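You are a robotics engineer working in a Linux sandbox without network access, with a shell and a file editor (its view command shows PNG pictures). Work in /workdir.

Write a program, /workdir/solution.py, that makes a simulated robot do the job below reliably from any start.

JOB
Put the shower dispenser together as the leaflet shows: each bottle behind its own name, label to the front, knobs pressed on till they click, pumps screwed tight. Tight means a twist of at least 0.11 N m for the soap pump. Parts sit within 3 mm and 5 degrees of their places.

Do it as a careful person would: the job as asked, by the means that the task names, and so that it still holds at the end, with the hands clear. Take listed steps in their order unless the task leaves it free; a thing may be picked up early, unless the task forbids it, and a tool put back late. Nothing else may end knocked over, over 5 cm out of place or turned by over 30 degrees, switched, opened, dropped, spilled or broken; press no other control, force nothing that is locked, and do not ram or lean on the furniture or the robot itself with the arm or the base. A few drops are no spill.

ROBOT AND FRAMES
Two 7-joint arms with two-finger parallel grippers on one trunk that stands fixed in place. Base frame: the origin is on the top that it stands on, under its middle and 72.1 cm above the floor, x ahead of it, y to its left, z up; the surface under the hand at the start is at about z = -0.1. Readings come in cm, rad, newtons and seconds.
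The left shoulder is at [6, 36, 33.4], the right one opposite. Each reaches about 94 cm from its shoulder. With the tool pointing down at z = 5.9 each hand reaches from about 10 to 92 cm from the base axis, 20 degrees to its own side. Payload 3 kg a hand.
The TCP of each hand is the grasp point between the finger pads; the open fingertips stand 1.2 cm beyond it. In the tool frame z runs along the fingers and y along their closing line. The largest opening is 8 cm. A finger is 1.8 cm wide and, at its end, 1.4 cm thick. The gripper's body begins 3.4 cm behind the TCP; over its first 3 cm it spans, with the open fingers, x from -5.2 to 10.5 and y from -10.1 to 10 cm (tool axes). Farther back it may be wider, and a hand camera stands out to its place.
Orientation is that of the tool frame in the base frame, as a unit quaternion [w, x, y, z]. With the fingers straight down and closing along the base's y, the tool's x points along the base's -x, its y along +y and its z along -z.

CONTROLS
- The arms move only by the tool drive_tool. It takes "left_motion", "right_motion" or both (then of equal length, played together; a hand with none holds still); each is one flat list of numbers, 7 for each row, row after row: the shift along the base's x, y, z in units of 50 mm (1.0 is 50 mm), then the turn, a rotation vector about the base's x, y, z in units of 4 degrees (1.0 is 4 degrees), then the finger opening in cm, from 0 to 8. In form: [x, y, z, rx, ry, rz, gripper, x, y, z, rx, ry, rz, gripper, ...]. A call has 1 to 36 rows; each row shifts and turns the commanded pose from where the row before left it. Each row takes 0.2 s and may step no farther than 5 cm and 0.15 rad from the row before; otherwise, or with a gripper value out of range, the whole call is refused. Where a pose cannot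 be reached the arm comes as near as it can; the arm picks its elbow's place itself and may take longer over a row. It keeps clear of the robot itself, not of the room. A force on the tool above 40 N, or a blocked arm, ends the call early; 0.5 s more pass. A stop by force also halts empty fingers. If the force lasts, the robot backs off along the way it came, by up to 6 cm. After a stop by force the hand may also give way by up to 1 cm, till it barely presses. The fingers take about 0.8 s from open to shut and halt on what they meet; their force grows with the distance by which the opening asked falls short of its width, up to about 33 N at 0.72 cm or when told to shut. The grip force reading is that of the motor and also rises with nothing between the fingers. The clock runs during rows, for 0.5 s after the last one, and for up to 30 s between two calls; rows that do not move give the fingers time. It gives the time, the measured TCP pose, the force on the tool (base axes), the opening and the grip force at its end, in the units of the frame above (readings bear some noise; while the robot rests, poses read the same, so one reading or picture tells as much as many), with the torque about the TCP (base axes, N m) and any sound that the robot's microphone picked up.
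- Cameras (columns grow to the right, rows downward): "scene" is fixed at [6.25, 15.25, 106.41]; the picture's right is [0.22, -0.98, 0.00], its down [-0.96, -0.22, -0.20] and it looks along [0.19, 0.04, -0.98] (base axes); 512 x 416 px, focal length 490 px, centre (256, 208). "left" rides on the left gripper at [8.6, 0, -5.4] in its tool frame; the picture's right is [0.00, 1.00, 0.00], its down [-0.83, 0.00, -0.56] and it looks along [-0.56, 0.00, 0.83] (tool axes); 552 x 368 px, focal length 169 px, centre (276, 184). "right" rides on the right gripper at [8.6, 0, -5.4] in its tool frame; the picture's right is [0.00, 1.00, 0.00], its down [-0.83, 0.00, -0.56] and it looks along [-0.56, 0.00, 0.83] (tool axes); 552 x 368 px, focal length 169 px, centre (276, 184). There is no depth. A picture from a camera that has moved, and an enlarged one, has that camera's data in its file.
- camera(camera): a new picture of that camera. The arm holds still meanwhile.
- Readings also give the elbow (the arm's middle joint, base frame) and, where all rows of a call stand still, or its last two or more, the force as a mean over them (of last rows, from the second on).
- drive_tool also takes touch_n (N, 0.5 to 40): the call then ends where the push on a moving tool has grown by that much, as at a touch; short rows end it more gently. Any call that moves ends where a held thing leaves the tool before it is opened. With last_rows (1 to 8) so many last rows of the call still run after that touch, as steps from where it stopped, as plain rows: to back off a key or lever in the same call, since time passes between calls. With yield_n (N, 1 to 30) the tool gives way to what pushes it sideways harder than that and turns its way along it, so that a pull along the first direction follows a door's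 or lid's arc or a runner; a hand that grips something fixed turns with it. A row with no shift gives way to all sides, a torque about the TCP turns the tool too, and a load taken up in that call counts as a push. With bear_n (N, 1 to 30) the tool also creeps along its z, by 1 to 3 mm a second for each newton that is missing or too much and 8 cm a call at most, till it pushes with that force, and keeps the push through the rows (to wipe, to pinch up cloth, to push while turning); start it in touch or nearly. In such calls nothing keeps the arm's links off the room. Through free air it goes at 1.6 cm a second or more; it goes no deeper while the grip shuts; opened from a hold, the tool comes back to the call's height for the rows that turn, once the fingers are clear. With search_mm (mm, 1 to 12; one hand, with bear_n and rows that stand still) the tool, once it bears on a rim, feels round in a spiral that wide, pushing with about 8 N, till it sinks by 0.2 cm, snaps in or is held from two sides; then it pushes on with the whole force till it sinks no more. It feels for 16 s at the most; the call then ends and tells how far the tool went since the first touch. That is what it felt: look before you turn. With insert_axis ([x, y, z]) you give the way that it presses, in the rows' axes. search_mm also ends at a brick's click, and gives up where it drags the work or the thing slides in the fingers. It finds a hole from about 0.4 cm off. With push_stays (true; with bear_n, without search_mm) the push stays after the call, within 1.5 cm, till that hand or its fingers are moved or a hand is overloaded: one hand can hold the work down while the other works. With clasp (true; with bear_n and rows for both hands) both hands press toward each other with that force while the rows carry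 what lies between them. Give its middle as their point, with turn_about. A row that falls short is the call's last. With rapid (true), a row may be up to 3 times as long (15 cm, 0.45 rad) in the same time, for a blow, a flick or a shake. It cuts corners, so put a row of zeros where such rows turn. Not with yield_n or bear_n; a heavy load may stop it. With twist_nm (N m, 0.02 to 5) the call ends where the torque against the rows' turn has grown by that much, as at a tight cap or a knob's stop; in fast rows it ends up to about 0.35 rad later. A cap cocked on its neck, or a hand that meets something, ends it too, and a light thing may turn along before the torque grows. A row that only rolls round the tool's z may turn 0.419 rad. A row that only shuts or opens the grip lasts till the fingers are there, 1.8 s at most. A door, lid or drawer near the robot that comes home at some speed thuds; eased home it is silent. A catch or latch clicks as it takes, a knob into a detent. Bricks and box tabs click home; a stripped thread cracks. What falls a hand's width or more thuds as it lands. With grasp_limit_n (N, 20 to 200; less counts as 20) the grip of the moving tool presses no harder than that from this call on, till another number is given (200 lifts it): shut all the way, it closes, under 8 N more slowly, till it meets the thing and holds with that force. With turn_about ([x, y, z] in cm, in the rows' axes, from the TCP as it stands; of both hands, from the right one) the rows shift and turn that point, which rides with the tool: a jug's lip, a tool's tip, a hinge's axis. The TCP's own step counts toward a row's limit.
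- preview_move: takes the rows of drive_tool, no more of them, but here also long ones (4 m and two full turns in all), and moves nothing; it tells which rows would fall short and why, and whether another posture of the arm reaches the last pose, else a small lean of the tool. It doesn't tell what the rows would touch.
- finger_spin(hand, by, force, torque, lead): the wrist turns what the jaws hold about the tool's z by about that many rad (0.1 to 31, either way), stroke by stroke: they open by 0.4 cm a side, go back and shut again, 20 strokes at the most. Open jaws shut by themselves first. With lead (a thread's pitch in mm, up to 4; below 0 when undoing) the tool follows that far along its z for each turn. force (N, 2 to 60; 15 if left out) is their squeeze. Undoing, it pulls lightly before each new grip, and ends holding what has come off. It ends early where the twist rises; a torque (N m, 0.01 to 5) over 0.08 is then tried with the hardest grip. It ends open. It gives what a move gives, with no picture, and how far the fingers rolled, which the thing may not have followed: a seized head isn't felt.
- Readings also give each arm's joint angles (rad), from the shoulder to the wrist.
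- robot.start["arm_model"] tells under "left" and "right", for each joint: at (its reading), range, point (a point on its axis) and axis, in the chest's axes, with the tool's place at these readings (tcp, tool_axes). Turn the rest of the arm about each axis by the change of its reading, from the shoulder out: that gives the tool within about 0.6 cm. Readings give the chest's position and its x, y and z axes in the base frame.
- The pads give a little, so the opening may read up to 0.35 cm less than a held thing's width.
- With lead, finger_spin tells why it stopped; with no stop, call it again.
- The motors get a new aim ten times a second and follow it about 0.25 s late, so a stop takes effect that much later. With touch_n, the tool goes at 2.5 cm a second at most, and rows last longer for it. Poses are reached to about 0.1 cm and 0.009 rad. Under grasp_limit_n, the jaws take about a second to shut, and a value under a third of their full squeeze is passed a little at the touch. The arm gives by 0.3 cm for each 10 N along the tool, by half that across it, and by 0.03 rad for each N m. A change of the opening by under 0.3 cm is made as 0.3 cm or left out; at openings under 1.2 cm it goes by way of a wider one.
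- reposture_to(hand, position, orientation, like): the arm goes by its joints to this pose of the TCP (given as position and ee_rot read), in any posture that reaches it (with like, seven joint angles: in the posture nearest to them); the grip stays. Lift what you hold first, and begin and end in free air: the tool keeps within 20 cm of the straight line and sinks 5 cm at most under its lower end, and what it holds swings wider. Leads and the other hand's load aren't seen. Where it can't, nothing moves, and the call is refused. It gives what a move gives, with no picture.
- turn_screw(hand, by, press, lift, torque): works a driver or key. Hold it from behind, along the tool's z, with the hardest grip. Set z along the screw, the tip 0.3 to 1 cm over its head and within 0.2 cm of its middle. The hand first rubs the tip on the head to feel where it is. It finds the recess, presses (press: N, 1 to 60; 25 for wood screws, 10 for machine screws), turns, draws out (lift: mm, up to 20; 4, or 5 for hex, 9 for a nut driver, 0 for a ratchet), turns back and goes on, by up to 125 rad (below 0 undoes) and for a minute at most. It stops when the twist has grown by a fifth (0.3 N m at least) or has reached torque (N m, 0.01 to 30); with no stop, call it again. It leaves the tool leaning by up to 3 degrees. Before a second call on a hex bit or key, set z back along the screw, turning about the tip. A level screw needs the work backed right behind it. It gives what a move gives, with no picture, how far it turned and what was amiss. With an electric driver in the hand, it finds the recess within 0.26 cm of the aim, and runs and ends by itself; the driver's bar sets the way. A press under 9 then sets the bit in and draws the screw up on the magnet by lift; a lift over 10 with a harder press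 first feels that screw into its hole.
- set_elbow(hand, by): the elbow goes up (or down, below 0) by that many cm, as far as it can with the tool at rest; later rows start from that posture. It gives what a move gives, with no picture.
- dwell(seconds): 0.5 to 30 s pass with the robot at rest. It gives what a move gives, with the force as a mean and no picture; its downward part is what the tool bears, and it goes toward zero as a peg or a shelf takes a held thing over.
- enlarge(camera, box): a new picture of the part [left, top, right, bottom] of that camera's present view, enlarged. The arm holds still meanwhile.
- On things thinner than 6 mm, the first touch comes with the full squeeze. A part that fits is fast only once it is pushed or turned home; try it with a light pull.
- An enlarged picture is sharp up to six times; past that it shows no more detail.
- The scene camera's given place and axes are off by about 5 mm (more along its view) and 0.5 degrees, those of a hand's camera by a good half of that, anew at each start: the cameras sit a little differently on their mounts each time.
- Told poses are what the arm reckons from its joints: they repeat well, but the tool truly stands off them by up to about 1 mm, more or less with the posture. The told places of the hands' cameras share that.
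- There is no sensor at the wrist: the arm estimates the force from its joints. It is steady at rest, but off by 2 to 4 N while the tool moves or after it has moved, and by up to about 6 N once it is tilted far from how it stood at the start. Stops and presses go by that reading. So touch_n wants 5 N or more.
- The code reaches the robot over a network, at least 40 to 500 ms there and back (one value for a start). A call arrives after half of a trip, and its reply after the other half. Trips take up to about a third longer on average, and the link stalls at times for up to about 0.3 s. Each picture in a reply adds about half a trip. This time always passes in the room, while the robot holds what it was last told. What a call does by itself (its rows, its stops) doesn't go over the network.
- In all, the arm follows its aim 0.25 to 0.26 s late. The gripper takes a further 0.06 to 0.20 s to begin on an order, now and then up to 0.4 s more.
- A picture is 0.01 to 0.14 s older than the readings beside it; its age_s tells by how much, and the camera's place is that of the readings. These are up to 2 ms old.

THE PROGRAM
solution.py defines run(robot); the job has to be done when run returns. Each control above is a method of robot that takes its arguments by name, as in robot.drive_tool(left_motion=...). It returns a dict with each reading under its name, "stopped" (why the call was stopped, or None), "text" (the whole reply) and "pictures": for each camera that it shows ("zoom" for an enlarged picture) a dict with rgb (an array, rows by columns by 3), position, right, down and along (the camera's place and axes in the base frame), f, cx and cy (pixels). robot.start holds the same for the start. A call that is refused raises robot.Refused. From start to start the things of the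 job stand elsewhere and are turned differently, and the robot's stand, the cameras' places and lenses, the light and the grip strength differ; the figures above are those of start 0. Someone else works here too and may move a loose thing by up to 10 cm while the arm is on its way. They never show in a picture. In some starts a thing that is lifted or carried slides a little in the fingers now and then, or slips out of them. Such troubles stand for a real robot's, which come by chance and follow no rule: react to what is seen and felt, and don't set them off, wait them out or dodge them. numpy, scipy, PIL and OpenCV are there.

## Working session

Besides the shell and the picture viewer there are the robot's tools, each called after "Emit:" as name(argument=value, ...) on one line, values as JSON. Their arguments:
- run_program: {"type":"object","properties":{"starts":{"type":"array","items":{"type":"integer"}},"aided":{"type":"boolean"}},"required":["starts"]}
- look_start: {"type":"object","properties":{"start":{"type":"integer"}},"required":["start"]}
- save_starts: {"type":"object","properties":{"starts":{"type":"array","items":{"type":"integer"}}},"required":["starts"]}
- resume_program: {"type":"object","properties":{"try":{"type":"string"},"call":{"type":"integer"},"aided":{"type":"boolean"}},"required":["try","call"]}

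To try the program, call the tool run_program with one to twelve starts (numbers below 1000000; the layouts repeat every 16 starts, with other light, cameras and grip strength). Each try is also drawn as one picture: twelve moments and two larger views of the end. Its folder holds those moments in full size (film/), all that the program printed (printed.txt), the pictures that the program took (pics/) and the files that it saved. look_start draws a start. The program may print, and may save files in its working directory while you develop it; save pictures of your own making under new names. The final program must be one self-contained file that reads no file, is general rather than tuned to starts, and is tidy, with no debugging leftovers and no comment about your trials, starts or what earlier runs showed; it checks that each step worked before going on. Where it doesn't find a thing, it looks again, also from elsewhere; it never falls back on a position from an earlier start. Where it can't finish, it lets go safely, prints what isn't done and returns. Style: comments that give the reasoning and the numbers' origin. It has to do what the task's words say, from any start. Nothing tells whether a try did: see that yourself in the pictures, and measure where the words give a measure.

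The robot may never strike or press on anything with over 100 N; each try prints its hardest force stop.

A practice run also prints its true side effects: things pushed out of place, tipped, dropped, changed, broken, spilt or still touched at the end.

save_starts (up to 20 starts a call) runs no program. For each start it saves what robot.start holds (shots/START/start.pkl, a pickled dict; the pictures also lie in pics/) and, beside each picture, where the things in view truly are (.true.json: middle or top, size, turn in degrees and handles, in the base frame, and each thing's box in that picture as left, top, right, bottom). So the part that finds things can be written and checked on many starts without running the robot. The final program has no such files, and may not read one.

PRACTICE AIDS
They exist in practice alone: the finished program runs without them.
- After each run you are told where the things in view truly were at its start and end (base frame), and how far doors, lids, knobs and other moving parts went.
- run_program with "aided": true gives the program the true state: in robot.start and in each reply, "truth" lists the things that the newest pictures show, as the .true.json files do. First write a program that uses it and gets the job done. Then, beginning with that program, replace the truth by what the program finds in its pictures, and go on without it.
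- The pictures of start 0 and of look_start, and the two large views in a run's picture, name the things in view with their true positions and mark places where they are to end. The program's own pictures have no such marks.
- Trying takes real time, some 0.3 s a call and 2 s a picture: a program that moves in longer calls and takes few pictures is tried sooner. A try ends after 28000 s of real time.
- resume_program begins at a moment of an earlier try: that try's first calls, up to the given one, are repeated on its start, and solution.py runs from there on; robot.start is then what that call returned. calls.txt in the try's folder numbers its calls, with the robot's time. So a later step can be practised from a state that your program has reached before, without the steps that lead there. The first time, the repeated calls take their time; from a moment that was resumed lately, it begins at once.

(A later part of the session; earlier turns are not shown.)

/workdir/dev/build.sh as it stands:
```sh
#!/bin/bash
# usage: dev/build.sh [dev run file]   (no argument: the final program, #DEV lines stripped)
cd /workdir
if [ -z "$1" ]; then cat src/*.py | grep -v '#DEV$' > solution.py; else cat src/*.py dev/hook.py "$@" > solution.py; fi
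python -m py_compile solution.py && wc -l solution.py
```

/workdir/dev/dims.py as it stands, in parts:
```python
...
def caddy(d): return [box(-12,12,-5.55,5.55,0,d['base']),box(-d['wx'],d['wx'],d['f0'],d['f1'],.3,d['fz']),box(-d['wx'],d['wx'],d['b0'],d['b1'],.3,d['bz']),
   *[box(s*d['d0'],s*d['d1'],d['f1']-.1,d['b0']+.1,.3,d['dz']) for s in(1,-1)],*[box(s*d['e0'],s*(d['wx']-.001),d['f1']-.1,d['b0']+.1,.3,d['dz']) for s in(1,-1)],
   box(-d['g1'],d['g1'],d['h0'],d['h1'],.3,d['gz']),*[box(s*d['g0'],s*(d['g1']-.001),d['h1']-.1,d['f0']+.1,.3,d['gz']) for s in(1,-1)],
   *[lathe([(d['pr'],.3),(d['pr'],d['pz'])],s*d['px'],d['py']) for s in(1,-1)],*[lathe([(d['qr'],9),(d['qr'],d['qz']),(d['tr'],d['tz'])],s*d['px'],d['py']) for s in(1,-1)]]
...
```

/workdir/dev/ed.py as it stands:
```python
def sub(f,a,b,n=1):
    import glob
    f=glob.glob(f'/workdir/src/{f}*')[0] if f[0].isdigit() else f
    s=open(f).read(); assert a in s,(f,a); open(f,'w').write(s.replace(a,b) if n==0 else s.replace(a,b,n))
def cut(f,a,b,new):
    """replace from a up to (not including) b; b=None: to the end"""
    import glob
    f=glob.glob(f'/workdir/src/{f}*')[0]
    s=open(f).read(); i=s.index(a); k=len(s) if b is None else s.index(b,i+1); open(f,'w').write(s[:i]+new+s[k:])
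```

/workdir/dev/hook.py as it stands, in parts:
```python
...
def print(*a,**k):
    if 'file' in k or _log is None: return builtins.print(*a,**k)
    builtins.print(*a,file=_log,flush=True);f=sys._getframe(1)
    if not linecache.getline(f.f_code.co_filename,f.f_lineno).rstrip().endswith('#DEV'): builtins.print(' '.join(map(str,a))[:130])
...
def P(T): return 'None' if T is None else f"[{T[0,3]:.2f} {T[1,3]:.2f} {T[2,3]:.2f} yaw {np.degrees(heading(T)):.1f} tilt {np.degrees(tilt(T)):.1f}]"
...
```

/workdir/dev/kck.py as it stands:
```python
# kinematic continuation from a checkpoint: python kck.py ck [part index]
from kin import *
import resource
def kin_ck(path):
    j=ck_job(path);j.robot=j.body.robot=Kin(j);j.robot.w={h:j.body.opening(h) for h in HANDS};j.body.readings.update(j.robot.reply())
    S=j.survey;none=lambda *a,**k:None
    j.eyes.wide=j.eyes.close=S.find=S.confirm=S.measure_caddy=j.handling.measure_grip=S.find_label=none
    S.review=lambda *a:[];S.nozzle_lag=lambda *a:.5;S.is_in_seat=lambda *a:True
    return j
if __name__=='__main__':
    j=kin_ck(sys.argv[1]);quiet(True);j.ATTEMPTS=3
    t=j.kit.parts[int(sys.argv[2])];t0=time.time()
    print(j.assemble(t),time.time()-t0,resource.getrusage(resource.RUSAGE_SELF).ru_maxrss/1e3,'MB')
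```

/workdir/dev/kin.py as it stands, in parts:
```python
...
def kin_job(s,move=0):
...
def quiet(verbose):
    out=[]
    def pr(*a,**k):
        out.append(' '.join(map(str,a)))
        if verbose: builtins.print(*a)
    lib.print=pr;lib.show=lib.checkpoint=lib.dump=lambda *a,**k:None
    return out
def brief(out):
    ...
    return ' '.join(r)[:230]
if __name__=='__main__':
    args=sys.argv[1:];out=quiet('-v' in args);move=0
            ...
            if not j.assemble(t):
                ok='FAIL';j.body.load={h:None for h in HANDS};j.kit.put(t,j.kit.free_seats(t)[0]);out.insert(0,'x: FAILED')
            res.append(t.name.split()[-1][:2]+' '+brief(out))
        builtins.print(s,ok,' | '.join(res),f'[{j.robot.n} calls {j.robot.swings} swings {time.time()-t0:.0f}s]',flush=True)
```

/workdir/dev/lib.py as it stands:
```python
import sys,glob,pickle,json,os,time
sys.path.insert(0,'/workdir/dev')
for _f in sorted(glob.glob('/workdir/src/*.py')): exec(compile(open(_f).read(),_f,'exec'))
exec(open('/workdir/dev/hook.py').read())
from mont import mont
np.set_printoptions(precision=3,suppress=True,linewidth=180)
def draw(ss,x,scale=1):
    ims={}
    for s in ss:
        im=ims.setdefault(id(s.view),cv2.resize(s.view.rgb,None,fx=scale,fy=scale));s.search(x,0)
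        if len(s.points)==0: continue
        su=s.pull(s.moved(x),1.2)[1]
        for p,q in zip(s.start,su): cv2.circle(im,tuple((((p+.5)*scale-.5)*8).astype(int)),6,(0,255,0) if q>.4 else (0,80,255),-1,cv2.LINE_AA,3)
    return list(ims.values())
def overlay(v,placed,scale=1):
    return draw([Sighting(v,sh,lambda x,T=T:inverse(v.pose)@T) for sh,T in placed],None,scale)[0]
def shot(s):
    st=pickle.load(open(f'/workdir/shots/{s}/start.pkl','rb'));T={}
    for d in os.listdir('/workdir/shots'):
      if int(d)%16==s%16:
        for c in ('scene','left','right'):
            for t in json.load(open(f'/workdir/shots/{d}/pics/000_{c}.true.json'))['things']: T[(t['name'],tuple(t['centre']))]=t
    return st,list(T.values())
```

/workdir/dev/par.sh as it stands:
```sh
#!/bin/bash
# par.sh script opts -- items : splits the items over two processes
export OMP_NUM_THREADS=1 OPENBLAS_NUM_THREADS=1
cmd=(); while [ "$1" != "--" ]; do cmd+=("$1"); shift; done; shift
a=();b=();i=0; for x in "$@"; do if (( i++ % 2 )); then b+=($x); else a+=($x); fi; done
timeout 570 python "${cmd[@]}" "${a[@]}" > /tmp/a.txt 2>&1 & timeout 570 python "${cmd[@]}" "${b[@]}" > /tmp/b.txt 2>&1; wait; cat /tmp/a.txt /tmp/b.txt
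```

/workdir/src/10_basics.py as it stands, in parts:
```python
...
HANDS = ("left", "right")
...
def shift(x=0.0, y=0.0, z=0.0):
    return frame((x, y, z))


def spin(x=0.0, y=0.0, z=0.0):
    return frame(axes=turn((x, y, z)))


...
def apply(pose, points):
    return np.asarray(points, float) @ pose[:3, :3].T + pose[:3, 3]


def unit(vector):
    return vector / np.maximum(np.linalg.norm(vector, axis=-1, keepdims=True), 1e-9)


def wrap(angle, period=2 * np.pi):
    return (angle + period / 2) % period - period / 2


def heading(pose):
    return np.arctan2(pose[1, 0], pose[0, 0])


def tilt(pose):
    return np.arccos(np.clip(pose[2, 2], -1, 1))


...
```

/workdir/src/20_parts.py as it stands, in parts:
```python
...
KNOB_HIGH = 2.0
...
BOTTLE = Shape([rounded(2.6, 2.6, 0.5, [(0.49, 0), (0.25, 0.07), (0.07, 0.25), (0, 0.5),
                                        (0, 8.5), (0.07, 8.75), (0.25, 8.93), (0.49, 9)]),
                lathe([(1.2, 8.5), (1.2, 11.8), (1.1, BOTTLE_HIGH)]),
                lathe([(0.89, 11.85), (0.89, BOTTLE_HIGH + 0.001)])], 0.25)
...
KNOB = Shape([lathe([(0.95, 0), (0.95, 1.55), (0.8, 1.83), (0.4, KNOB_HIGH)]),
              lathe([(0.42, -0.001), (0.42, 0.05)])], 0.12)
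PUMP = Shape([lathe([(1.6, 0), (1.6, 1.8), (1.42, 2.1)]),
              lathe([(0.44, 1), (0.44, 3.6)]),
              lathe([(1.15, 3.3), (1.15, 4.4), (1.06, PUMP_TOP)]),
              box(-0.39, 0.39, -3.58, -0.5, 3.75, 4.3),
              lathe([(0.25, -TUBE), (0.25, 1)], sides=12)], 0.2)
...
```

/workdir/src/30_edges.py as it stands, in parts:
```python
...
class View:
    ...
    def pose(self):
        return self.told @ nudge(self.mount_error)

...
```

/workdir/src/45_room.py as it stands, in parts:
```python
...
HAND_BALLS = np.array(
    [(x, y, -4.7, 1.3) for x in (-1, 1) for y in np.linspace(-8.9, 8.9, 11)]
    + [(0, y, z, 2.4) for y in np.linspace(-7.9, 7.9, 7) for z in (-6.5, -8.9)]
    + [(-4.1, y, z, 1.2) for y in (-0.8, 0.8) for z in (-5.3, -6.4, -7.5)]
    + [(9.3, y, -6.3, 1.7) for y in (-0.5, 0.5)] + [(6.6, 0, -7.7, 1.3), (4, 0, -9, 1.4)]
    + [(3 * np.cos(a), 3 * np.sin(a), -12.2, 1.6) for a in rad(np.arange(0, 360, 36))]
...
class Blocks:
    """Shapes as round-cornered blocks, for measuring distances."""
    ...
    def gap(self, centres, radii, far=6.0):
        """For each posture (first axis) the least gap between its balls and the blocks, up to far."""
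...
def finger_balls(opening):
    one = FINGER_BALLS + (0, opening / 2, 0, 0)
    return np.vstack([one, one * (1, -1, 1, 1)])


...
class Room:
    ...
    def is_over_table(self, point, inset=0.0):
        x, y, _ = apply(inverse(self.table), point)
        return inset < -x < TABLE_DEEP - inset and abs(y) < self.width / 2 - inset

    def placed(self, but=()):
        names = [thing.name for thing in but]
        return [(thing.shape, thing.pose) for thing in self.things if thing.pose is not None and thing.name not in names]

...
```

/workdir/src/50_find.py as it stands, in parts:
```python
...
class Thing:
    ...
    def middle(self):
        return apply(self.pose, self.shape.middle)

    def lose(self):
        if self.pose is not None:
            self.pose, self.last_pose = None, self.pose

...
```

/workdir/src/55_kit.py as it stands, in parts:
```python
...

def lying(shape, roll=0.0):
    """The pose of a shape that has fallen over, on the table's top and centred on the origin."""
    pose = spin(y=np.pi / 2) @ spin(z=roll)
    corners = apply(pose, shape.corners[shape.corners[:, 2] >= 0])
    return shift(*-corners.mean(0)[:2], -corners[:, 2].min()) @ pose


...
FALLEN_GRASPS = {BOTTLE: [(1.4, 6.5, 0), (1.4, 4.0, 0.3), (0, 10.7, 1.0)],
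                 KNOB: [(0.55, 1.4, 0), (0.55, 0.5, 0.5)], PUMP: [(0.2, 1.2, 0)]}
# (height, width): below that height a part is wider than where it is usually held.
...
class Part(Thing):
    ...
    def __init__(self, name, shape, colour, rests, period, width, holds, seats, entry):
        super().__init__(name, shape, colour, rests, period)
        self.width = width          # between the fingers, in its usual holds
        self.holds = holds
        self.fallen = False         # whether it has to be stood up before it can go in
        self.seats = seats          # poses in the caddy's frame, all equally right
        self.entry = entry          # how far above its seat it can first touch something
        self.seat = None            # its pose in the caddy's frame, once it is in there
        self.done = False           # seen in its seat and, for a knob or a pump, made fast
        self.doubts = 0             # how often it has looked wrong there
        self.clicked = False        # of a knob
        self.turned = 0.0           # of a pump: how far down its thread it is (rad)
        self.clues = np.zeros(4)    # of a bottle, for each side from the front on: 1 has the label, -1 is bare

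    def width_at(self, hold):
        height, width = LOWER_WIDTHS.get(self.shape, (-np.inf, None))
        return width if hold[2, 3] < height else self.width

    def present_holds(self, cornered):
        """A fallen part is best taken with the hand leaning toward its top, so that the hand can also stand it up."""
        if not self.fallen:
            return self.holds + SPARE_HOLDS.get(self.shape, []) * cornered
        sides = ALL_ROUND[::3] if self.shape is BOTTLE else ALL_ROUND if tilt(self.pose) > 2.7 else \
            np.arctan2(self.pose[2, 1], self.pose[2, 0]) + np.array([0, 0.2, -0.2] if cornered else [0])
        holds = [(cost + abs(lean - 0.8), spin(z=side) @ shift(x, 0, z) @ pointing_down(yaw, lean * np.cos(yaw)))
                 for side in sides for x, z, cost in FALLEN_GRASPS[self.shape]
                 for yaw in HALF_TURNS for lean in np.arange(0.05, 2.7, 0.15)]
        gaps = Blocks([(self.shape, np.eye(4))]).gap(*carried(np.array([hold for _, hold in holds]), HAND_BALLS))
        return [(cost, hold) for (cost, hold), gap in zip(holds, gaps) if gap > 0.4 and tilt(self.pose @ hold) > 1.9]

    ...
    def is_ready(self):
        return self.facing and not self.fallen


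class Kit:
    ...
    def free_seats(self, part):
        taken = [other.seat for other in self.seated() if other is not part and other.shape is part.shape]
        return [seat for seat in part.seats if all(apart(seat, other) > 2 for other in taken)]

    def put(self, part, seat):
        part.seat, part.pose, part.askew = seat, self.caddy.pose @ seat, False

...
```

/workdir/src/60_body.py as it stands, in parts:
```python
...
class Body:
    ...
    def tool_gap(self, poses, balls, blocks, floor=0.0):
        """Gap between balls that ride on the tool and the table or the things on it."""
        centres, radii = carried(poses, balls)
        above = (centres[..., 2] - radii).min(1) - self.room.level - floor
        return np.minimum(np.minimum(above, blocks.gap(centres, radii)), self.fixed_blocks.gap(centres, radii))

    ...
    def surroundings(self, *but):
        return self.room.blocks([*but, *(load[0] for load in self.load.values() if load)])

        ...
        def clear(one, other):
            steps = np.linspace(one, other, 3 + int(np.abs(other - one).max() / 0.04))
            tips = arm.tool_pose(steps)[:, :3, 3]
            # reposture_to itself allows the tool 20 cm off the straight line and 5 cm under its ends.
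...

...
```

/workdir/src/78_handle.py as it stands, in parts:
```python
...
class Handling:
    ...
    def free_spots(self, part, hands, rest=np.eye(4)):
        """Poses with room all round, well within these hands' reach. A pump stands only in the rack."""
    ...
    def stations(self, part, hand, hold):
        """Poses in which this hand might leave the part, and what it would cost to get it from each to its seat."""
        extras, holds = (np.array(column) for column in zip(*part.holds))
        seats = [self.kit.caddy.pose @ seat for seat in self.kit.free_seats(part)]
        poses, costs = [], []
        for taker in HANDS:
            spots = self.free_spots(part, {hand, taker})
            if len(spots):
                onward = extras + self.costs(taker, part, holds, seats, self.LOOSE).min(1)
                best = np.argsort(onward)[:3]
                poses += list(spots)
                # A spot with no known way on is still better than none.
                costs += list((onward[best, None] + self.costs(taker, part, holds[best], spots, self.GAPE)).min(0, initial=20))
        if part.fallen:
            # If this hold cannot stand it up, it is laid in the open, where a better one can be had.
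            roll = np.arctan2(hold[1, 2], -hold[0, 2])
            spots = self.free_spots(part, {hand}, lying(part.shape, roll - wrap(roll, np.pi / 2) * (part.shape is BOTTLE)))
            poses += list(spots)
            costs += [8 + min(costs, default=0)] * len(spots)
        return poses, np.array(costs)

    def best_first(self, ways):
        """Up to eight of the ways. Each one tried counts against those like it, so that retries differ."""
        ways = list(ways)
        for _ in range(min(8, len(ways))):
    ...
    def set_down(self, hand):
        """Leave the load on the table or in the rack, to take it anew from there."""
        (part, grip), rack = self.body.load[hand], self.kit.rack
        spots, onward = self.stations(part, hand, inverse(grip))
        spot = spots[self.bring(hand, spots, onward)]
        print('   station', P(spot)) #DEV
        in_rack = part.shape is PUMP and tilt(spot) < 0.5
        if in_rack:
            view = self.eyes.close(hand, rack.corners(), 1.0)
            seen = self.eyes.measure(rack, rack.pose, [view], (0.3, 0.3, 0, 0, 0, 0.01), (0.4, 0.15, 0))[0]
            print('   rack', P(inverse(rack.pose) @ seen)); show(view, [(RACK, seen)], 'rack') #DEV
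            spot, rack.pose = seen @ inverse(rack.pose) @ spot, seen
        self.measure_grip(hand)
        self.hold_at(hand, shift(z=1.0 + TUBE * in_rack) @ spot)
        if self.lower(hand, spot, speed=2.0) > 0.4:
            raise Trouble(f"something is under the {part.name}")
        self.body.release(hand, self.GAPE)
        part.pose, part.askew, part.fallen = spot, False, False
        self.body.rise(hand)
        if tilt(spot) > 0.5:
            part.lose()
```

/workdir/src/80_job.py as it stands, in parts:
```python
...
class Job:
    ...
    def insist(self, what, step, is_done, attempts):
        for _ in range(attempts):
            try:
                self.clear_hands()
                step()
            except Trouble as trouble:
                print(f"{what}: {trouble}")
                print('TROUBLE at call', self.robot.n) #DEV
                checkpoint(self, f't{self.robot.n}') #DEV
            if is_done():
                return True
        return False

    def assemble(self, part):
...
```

```bash
cd /workdir; cat dev/slips.sh; dev/slips.sh runs/027_* runs/028_* 2>/dev/null | cut -c1-200 | head -50
```

```text
#!/bin/bash
for f in "$@"; do grep -A2 "left the tool" $f/trace.txt | grep -v "^--" | sed -e 's/ F \[.*stopped/ stopped/' -e 's/: the held thing.*heard/ heard/' -e 's/: the held thing.*//' | grep "stopped\|TRUTH" | cut -c1-190 | sed "s|^|${f#runs/} |"; done
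027_start10 71 128.1 drive_tool {'right_motion': ([-0.87, 0.02, 18.62, -2.19, -27.03, 8.7], 8, 0.0)} -> [22.84, -48.96, 14.7] stopped in row 6 (right hand)
027_start5 78 120.3 drive_tool {'right_motion': ([0.04, 0.0, -15.45, -0.02, 0.08, 0.17], 7, 0.0), 'touch_n': 12.0} -> [53.21, -60.75, 10.63] stopped in row 4 (right hand)
027_start5 151 237.2 drive_tool {'right_motion': ([0.06, 0.02, 15.59, 0.07, -0.09, -0.5], 7, 0.0)} -> [52.64, -58.9, 19.04] stopped in row 7 (right hand)
027_start9 235 467.3 drive_tool {'left_motion': ([-0.06, 0.01, 14.04, -0.07, 0.22, 0.47], 6, 0.0)} -> [-23.6, 10.18, 22.69] stopped in row 4 (left hand)
027_start9    TRUTH conditioner bottle [-25.6, 20.1, 2.3] 140.0 91
028_start10 51 94.5 drive_tool {'right_motion': ([0.0, 0.0, 1.57, 0.0, 0.0, 0.0], 2, 0.0), 'touch_n': 12.0} -> [18.34, -51.25, 2.76] stopped in row 2 (right hand)
028_start10 99 209.1 drive_tool {'right_motion': ([8.4, -10.19, 18.54, -12.76, -27.72, 5.92], 10, 0.0)} -> [25.34, -59.86, 18.19] stopped in row 9 (right hand)
028_start10    TRUTH drip dish [28.8, -51.9, 0.0] -119.0 0
028_start6 68 122.9 drive_tool {'right_motion': ([2.78, -2.93, 4.16, -8.5, -5.27, 20.04], 4, 0.0)} -> [28.6, -44.59, 7.43] stopped in row 4 (right hand)
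028_start6 90 174.8 drive_tool {'right_motion': ([-6.19, -20.6, 1.67, -19.54, 12.21, 23.35], 9, 0.0)} -> [22.11, -59.13, 4.34] stopped in row 6 (right hand)
028_start6    TRUTH drip dish [23.8, -54.8, 0.5] -45.0 0
028_start7 171 362.1 drive_tool {'right_motion': ([-0.07, 0.01, 13.95, 0.05, -0.11, 0.1], 6, 0.0)} -> [18.03, 6.3, 20.53] stopped in row 4 (right hand)
028_start7    TRUTH shampoo bottle [17.6, 10.2, 4.9] -64.0 46
028_start7    TRUTH conditioner bottle [13.2, 17.0, 5.1] -80.0 0
```

```bash
cd /workdir/dev && cat > kfall.py <<'EOF'
# offline kinematic run with all bottles, knobs and pumps fallen over near their places: python kfall.py [-v] seed layouts...
from kin import *
def topple(j,t,rng):
    for _ in range(200):
        rest=t.rests[1+rng.integers(len(t.rests)-1)]
        if t.shape is KNOB and rng.uniform()<.25: rest=shift(z=KNOB_HIGH)@spin(x=np.pi)
        T=shift(*(t.pose[:2,3]+rng.uniform(0,12)*unit(rng.normal(size=2))),j.room.level)@spin(z=rng.uniform(0,7))@rest
        pts=apply(T,t.shape.points)
        if Blocks(j.room.placed([t])+j.body.fixed).gap(pts[None],np.zeros(len(pts)))[0]>0.1 and j.room.is_over_table(T[:3,3],8): break
    t.pose=T;t.askew=t.fallen=True
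if __name__=='__main__':
    args=sys.argv[1:];out=quiet('-v' in args)
    if '-v' in args: args.remove('-v')
    only=None
    if args[0]=='-o': only=int(args[1]);args=args[2:]
    for s in map(int,args[1:]):
        j=kin_job(s,0);t0=time.time();res=[];ok='OK';j.ATTEMPTS=5
        def locate(*things):
            for t in things:
                if t.pose is None: t.pose=t.last_pose;t.askew=t.fallen=tilt(t.pose)>.5
        j.survey.locate=locate
        for i,t in enumerate(j.kit.parts):
            out.clear();rng=np.random.default_rng([s,int(args[0]),i])
            if i not in (1,5,6,7,9) or only not in(None,i): j.kit.put(t,j.kit.free_seats(t)[0]);continue
            topple(j,t,rng);where=f'({t.middle[0]:.0f},{t.middle[1]:.0f},{np.degrees(tilt(t.pose)):.0f})'
            if not j.assemble(t):
                ok='FAIL';j.body.load={h:None for h in HANDS};j.kit.put(t,j.kit.free_seats(t)[0]);out.insert(0,'x: FAILED')
            res.append(f'\n   {i} '+t.name.split()[-1][:2]+where+' '+brief(out))
        builtins.print(s,ok,f'[{j.robot.n} calls {j.robot.swings} swings {time.time()-t0:.0f}s]',''.join(res),flush=True)
EOF
./par.sh kfall.py 1 -- 0 2
```

```text
0 FAIL [36 calls 7 swings 40s] 
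   1 bo(26,65,90) l0.7 l0.3
   5 kn(24,6,90) !FAILED !e first knob is out of reach !e first knob is out of reach !e first knob is out of reach !e first knob is out of reach !e first knob is out of reach
   6 kn(39,-2,180) !FAILED ! second knob is out of reach ! second knob is out of reach ! second knob is out of reach ! second knob is out of reach ! second knob is out of reach
   7 pu(44,5,90) !FAILED !e first pump is out of reach !e first pump is out of reach !e first pump is out of reach !e first pump is out of reach !e first pump is out of reach
   9 pu(39,-3,90) !FAILED !e third pump is out of reach !e third pump is out of reach !e third pump is out of reach !e third pump is out of reach !e third pump is out of reach
Traceback (most recent call last):
  File "/workdir/dev/kfall.py", line 26, in <module>
    if not j.assemble(t):
           ~~~~~~~~~~^^^
  File "/workdir/src/80_job.py", line 52, in assemble
    return self.insist(part.name, step, lambda: part.done, self.ATTEMPTS)
           ~~~~~~~~~~~^^^^^^^^^^^^^^^^^^^^^^^^^^^^^^^^^^^^^^^^^^^^^^^^^^^
  File "/workdir/src/80_job.py", line 32, in insist
    step()
    ~~~~^^
  File "/workdir/src/80_job.py", line 45, in step
    self.place(part)
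    ~~~~~~~~~~^^^^^^
  File "/workdir/src/80_job.py", line 68, in place
    return handling.set_down(handling.take(part, relays))
           ~~~~~~~~~~~~~~~~~^^^^^^^^^^^^^^^^^^^^^^^^^^^^^
  File "/workdir/src/78_handle.py", line 239, in set_down
    seen = self.eyes.measure(rack, rack.pose, [view], (0.3, 0.3, 0, 0, 0, 0.01), (0.4, 0.15, 0))[0]
           ~~~~~~~~~~~~~~~~~^^^^^^^^^^^^^^^^^^^^^^^^^^^^^^^^^^^^^^^^^^^^^^^^^^^^^^^^^^^^^^^^^^^^
  File "/workdir/src/70_eyes.py", line 182, in measure
    0.05 if view.camera == "scene" else 1.0)
            ^^^^^^^^^^^
AttributeError: 'NoneType' object has no attribute 'camera'
```

```bash
cd /workdir/dev && sed -i "s/    S.review=lambda \*a:\[\];S.nozzle_lag/    j.eyes.measure=lambda t,p,*a,**k:(p,.8);S.review=lambda *a:[];S.nozzle_lag/" kin.py kck.py && cat > /tmp/t.py <<'EOF'
import sys;sys.path.insert(0,'/workdir/dev')
from kfall import *
j=kin_job(0,0);b=j.body
for i in (5,6,7):
    t=j.kit.parts[i];topple(j,t,np.random.default_rng([0,1,i]))
    holds=t.present_holds(True);print(t.name,len(holds),P(t.pose),j.room.level)
    G=np.array([t.pose@h for c,h in holds]);bl=b.surroundings(t)
    for (c,h),g in list(zip(holds,G))[:24]:
        print(round(c,2),P(g),b.tool_gap(g[None],HAND_BALLS,bl),b.tool_gap(g[None],finger_balls(t.width_at(h)+1.4),bl))
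EOF
python /tmp/t.py
```

```text
first knob 192 [24.80 7.21 0.05 yaw -109.3 tilt 90.0] -0.9
0.45 [24.34 5.88 0.60 yaw -109.3 tilt 110.1] [-6.776] [0.21]
0.3 [24.34 5.88 0.60 yaw -109.3 tilt 118.6] [-5.341] [0.146]
0.15 [24.34 5.88 0.60 yaw -109.3 tilt 127.2] [-3.791] [0.103]
0.0 [24.34 5.88 0.60 yaw -109.3 tilt 135.8] [-2.16] [0.08]
0.15 [24.34 5.88 0.60 yaw -109.3 tilt 144.4] [-0.485] [0.079]
0.3 [24.34 5.88 0.60 yaw -109.3 tilt 153.0] [1.196] [0.1]
0.45 [24.34 5.88 0.60 yaw -109.3 tilt 161.6] [2.221] [0.143]
0.6 [24.34 5.88 0.60 yaw -109.3 tilt 170.2] [3.161] [0.206]
0.75 [24.34 5.88 0.60 yaw -109.3 tilt 178.8] [3.377] [0.287]
0.9 [24.34 5.88 0.60 yaw -109.3 tilt 172.6] [3.231] [0.226]
1.05 [24.34 5.88 0.60 yaw -109.3 tilt 164.0] [2.941] [0.158]
1.2 [24.34 5.88 0.60 yaw -109.3 tilt 155.4] [2.557] [0.11]
1.35 [24.34 5.88 0.60 yaw -109.3 tilt 146.8] [2.086] [0.083]
1.5 [24.34 5.88 0.60 yaw -109.3 tilt 138.2] [1.521] [0.078]
1.65 [24.34 5.88 0.60 yaw -109.3 tilt 129.6] [0.522] [0.094]
1.8 [24.34 5.88 0.60 yaw -109.3 tilt 121.0] [-0.481] [0.132]
0.45 [24.34 5.88 0.60 yaw 70.7 tilt 110.1] [-1.734] [0.21]
0.3 [24.34 5.88 0.60 yaw 70.7 tilt 118.6] [-0.757] [0.146]
0.15 [24.34 5.88 0.60 yaw 70.7 tilt 127.2] [-0.159] [0.103]
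0.0 [24.34 5.88 0.60 yaw 70.7 tilt 135.8] [0.442] [0.08]
0.15 [24.34 5.88 0.60 yaw 70.7 tilt 144.4] [1.215] [0.079]
0.3 [24.34 5.88 0.60 yaw 70.7 tilt 153.0] [2.105] [0.1]
0.45 [24.34 5.88 0.60 yaw 70.7 tilt 161.6] [2.844] [0.143]
0.6 [24.34 5.88 0.60 yaw 70.7 tilt 170.2] [3.161] [0.206]
second knob 240 [39.26 -2.20 1.10 yaw 78.0 tilt 180.0] -0.9
1.2 [39.37 -1.66 -0.30 yaw 78.0 tilt 114.6] [-6.935] [-0.726]
1.35 [39.37 -1.66 -0.30 yaw 78.0 tilt 123.2] [-5.435] [-0.819]
1.5 [39.37 -1.66 -0.30 yaw 78.0 tilt 131.8] [-3.838] [-0.812]
1.65 [39.37 -1.66 -0.30 yaw 78.0 tilt 140.4] [-2.179] [-0.823]
1.8 [39.37 -1.66 -0.30 yaw 78.0 tilt 149.0] [-2.157] [-0.812]
1.2 [39.37 -1.66 -0.30 yaw -102.0 tilt 114.6] [-2.123] [-0.726]
1.35 [39.37 -1.66 -0.30 yaw -102.0 tilt 123.2] [-1.738] [-0.819]
1.5 [39.37 -1.66 -0.30 yaw -102.0 tilt 131.8] [-1.956] [-0.812]
1.65 [39.37 -1.66 -0.30 yaw -102.0 tilt 140.4] [-1.606] [-0.823]
1.8 [39.37 -1.66 -0.30 yaw -102.0 tilt 149.0] [-2.126] [-0.812]
1.7 [39.37 -1.66 0.60 yaw 78.0 tilt 114.6] [-6.035] [-0.602]
1.85 [39.37 -1.66 0.60 yaw 78.0 tilt 123.2] [-4.535] [-0.819]
2.0 [39.37 -1.66 0.60 yaw 78.0 tilt 131.8] [-2.938] [-0.666]
2.15 [39.37 -1.66 0.60 yaw 78.0 tilt 140.4] [-2.255] [-0.811]
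2.3 [39.37 -1.66 0.60 yaw 78.0 tilt 149.0] [-2.674] [-0.682]
1.7 [39.37 -1.66 0.60 yaw -102.0 tilt 114.6] [-1.914] [-0.602]
1.85 [39.37 -1.66 0.60 yaw -102.0 tilt 123.2] [-2.409] [-0.819]
2.0 [39.37 -1.66 0.60 yaw -102.0 tilt 131.8] [-2.064] [-0.666]
2.15 [39.37 -1.66 0.60 yaw -102.0 tilt 140.4] [-2.255] [-0.811]
2.3 [39.37 -1.66 0.60 yaw -102.0 tilt 149.0] [-2.674] [-0.682]
1.2 [39.62 -1.79 -0.30 yaw 48.0 tilt 114.6] [-6.935] [-0.726]
1.35 [39.62 -1.79 -0.30 yaw 48.0 tilt 123.2] [-5.435] [-0.779]
1.5 [39.62 -1.79 -0.30 yaw 48.0 tilt 131.8] [-3.838] [-0.812]
1.65 [39.62 -1.79 -0.30 yaw 48.0 tilt 140.4] [-2.195] [-0.823]
first pump 57 [45.44 3.63 0.70 yaw 100.0 tilt 90.0] -0.9
0.0 [46.59 3.29 0.90 yaw -16.6 tilt 135.8] [-1.86] [0.38]
0.15 [46.59 3.29 0.90 yaw -16.6 tilt 144.4] [-0.477] [0.379]
0.3 [46.59 3.29 0.90 yaw -16.6 tilt 153.0] [-1.088] [0.4]
0.45 [46.59 3.29 0.90 yaw -16.6 tilt 161.6] [-1.856] [0.443]
0.6 [46.59 3.29 0.90 yaw -16.6 tilt 170.2] [-2.105] [0.506]
0.75 [46.59 3.29 0.90 yaw -16.6 tilt 178.8] [-2.199] [0.465]
0.9 [46.59 3.29 0.90 yaw -16.6 tilt 172.6] [-2.892] [0.044]
1.05 [46.59 3.29 0.90 yaw -16.6 tilt 164.0] [-2.909] [-0.367]
1.2 [46.59 3.29 0.90 yaw -16.6 tilt 155.4] [-1.914] [-0.751]
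1.35 [46.59 3.29 0.90 yaw -16.6 tilt 146.8] [-2.552] [-0.799]
0.0 [46.59 3.29 0.90 yaw 163.4 tilt 135.8] [0.488] [0.38]
0.15 [46.59 3.29 0.90 yaw 163.4 tilt 144.4] [-0.177] [0.379]
0.3 [46.59 3.29 0.90 yaw 163.4 tilt 153.0] [-1.088] [0.4]
0.45 [46.59 3.29 0.90 yaw 163.4 tilt 161.6] [-1.856] [0.443]
0.6 [46.59 3.29 0.90 yaw 163.4 tilt 170.2] [-2.105] [0.506]
0.75 [46.59 3.29 0.90 yaw 163.4 tilt 178.8] [-2.199] [0.465]
0.9 [46.59 3.29 0.90 yaw 163.4 tilt 172.6] [-2.892] [0.044]
1.05 [46.59 3.29 0.90 yaw 163.4 tilt 164.0] [-2.909] [-0.367]
1.2 [46.59 3.29 0.90 yaw 163.4 tilt 155.4] [-1.914] [-0.751]
0.0 [46.57 3.25 0.90 yaw -5.7 tilt 134.7] [-1.924] [-0.25]
0.15 [46.57 3.25 0.90 yaw -8.5 tilt 142.9] [-0.838] [-0.251]
0.3 [46.57 3.25 0.90 yaw -10.8 tilt 150.9] [-1.525] [-0.23]
0.45 [46.57 3.25 0.90 yaw -12.8 tilt 158.4] [-2.183] [-0.189]
0.6 [46.57 3.25 0.90 yaw -14.6 tilt 165.0] [-2.722] [-0.127]
```

```bash
cd /workdir/dev && python - <<'EOF'
from ed import *
sub('55','''def lying(shape, roll=0.0):
    """The pose of a shape that has fallen over, on the table's top and centred on the origin."""
    pose = spin(y=np.pi / 2) @ spin(z=roll)''','''def lying(shape, roll=0.0, lean=np.pi / 2):
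    """The pose of a shape that has fallen over, on the table's top and centred on the origin."""
    pose = spin(y=lean) @ spin(z=roll)''')
sub('55','KNOB: [(0.55, 1.4, 0), (0.55, 0.5, 0.5)]','KNOB: [(0.55, 1.7, 0), (0, 0.4, 0)]')
sub('55','for lean in np.arange(0.05, 2.7, 0.15)]','for lean in np.arange(0.05, 3.0, 0.15)]')
sub('55','''        return self.facing and not self.fallen
''','''        """Whether it can go straight to its seat. A pump has to be held by its head for that."""
        return self.facing and not (self.fallen and self.shape is PUMP)
''')
sub('55','# whether it has to be stood up before it can go in','# whether it lies so that its usual holds are no use')
sub('55','part.seat, part.pose, part.askew = seat, self.caddy.pose @ seat, False','part.seat, part.pose = seat, self.caddy.pose @ seat\n        part.askew = part.fallen = False')
cut('78','''            # If this hold cannot stand it up''','''        return poses, np.array(costs)''','''            # If this hold cannot stand it up, it is laid in the open, where a better one can be had.
            # A knob that is let go leaning by less than 40 degrees rights itself.
            roll = np.arctan2(hold[1, 2], -hold[0, 2])
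            roll -= wrap(roll, np.pi / 2) * (part.shape is BOTTLE)
            least = min(costs, default=0)
            for lean, extra in [(np.pi / 2, 8)] + [(0.45, 2), (2.1, 10)] * (part.shape is KNOB):
                spots = self.free_spots(part, {hand}, lying(part.shape, roll, lean))
                poses += list(spots)
                costs += [least + extra] * len(spots)
''')
sub('78','''        if tilt(spot) > 0.5:
            part.lose()''','''        if tilt(spot) > 0.1:
            part.lose()''')
sub('80','''        except Trouble as trouble:
            print(f"Stopped: {trouble}.")''','''        except Exception as trouble:     # whatever went wrong, the hands still have to let go and get clear
            print(f"Stopped: {trouble}.")
            import traceback; print(traceback.format_exc()) #DEV''')
sub('/workdir/dev/kfall.py','t.pose=t.last_pose;t.askew=t.fallen=tilt(t.pose)>.5','t.askew=t.fallen=tilt(t.last_pose)>.5;t.pose=t.last_pose if t.fallen else shift(*t.last_pose[:2,3],j.room.level)\n                if t.shape is KNOB and 1.7<tilt(t.pose)<2.5: t.pose=shift(*t.pose[:2,3],j.room.level)@spin(z=heading(t.pose))@t.rests[1]')
EOF
./par.sh kfall.py 1 -- 0 2 3 4
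```

```text
0 FAIL [39 calls 9 swings 14s] 
   1 bo(26,65,90) l2.4
   5 kn(24,6,90) l1.1
   6 kn(39,-2,180) !FAILED ! second knob is out of reach ! second knob is out of reach ! second knob is out of reach ! second knob is out of reach ! second knob is out of reach
   7 pu(44,5,90) !FAILED !e first pump is out of reach !e first pump is out of reach !e first pump is out of reach !e first pump is out of reach !e first pump is out of reach
   9 pu(39,-3,90) !FAILED !e third pump is out of reach !e third pump is out of reach !e third pump is out of reach !e third pump is out of reach !e third pump is out of reach
3 FAIL [21 calls 6 swings 42s] 
   1 bo(12,-15,90) l2.5
   5 kn(33,-47,180) !FAILED !e first knob is out of reach !e first knob is out of reach !e first knob is out of reach !e first knob is out of reach !e first knob is out of reach
   6 kn(41,-56,90) !FAILED ! second knob is out of reach ! second knob is out of reach ! second knob is out of reach ! second knob is out of reach ! second knob is out of reach
   7 pu(30,-44,90) !FAILED !e first pump is out of reach !e first pump is out of reach !e first pump is out of reach !e first pump is out of reach !e first pump is out of reach
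   9 pu(49,-57,90) !FAILED !e third pump is out of reach !e third pump is out of reach !e third pump is out of reach !e third pump is out of reach !e third pump is out of reach
2 FAIL [103 calls 20 swings 9s] 
   1 bo(26,5,90) l2.3
   5 kn(35,-45,90) r3.1
   6 kn(42,-48,90) !FAILED ! second knob is out of reach ! second knob is out of reach ! second knob is out of reach ! second knob is out of reach ! second knob is out of reach
   7 pu(41,-43,90) !FAILED !e first pump is out of reach !e first pump is out of reach !e first pump is out of reach !e first pump is out of reach !e first pump is out of reach
   9 pu(61,-56,90) r3.5 r0.3
4 FAIL [81 calls 21 swings 22s] 
   1 bo(34,10,90) r0.5 l0.1
   5 kn(25,-26,90) l1.5
   6 kn(26,-47,90) r7.0
   7 pu(36,-39,90) !FAILED !e first pump is out of reach !e first pump is out of reach !e first pump is out of reach !e first pump is out of reach !e first pump is out of reach
   9 pu(46,-46,90) !FAILED !e third pump is out of reach !e third pump is out of reach !e third pump is out of reach !e third pump is out of reach !e third pump is out of reach
```

```bash
cd /workdir; dev/build.sh dev/r0.py
```

```text
2574 solution.py
```

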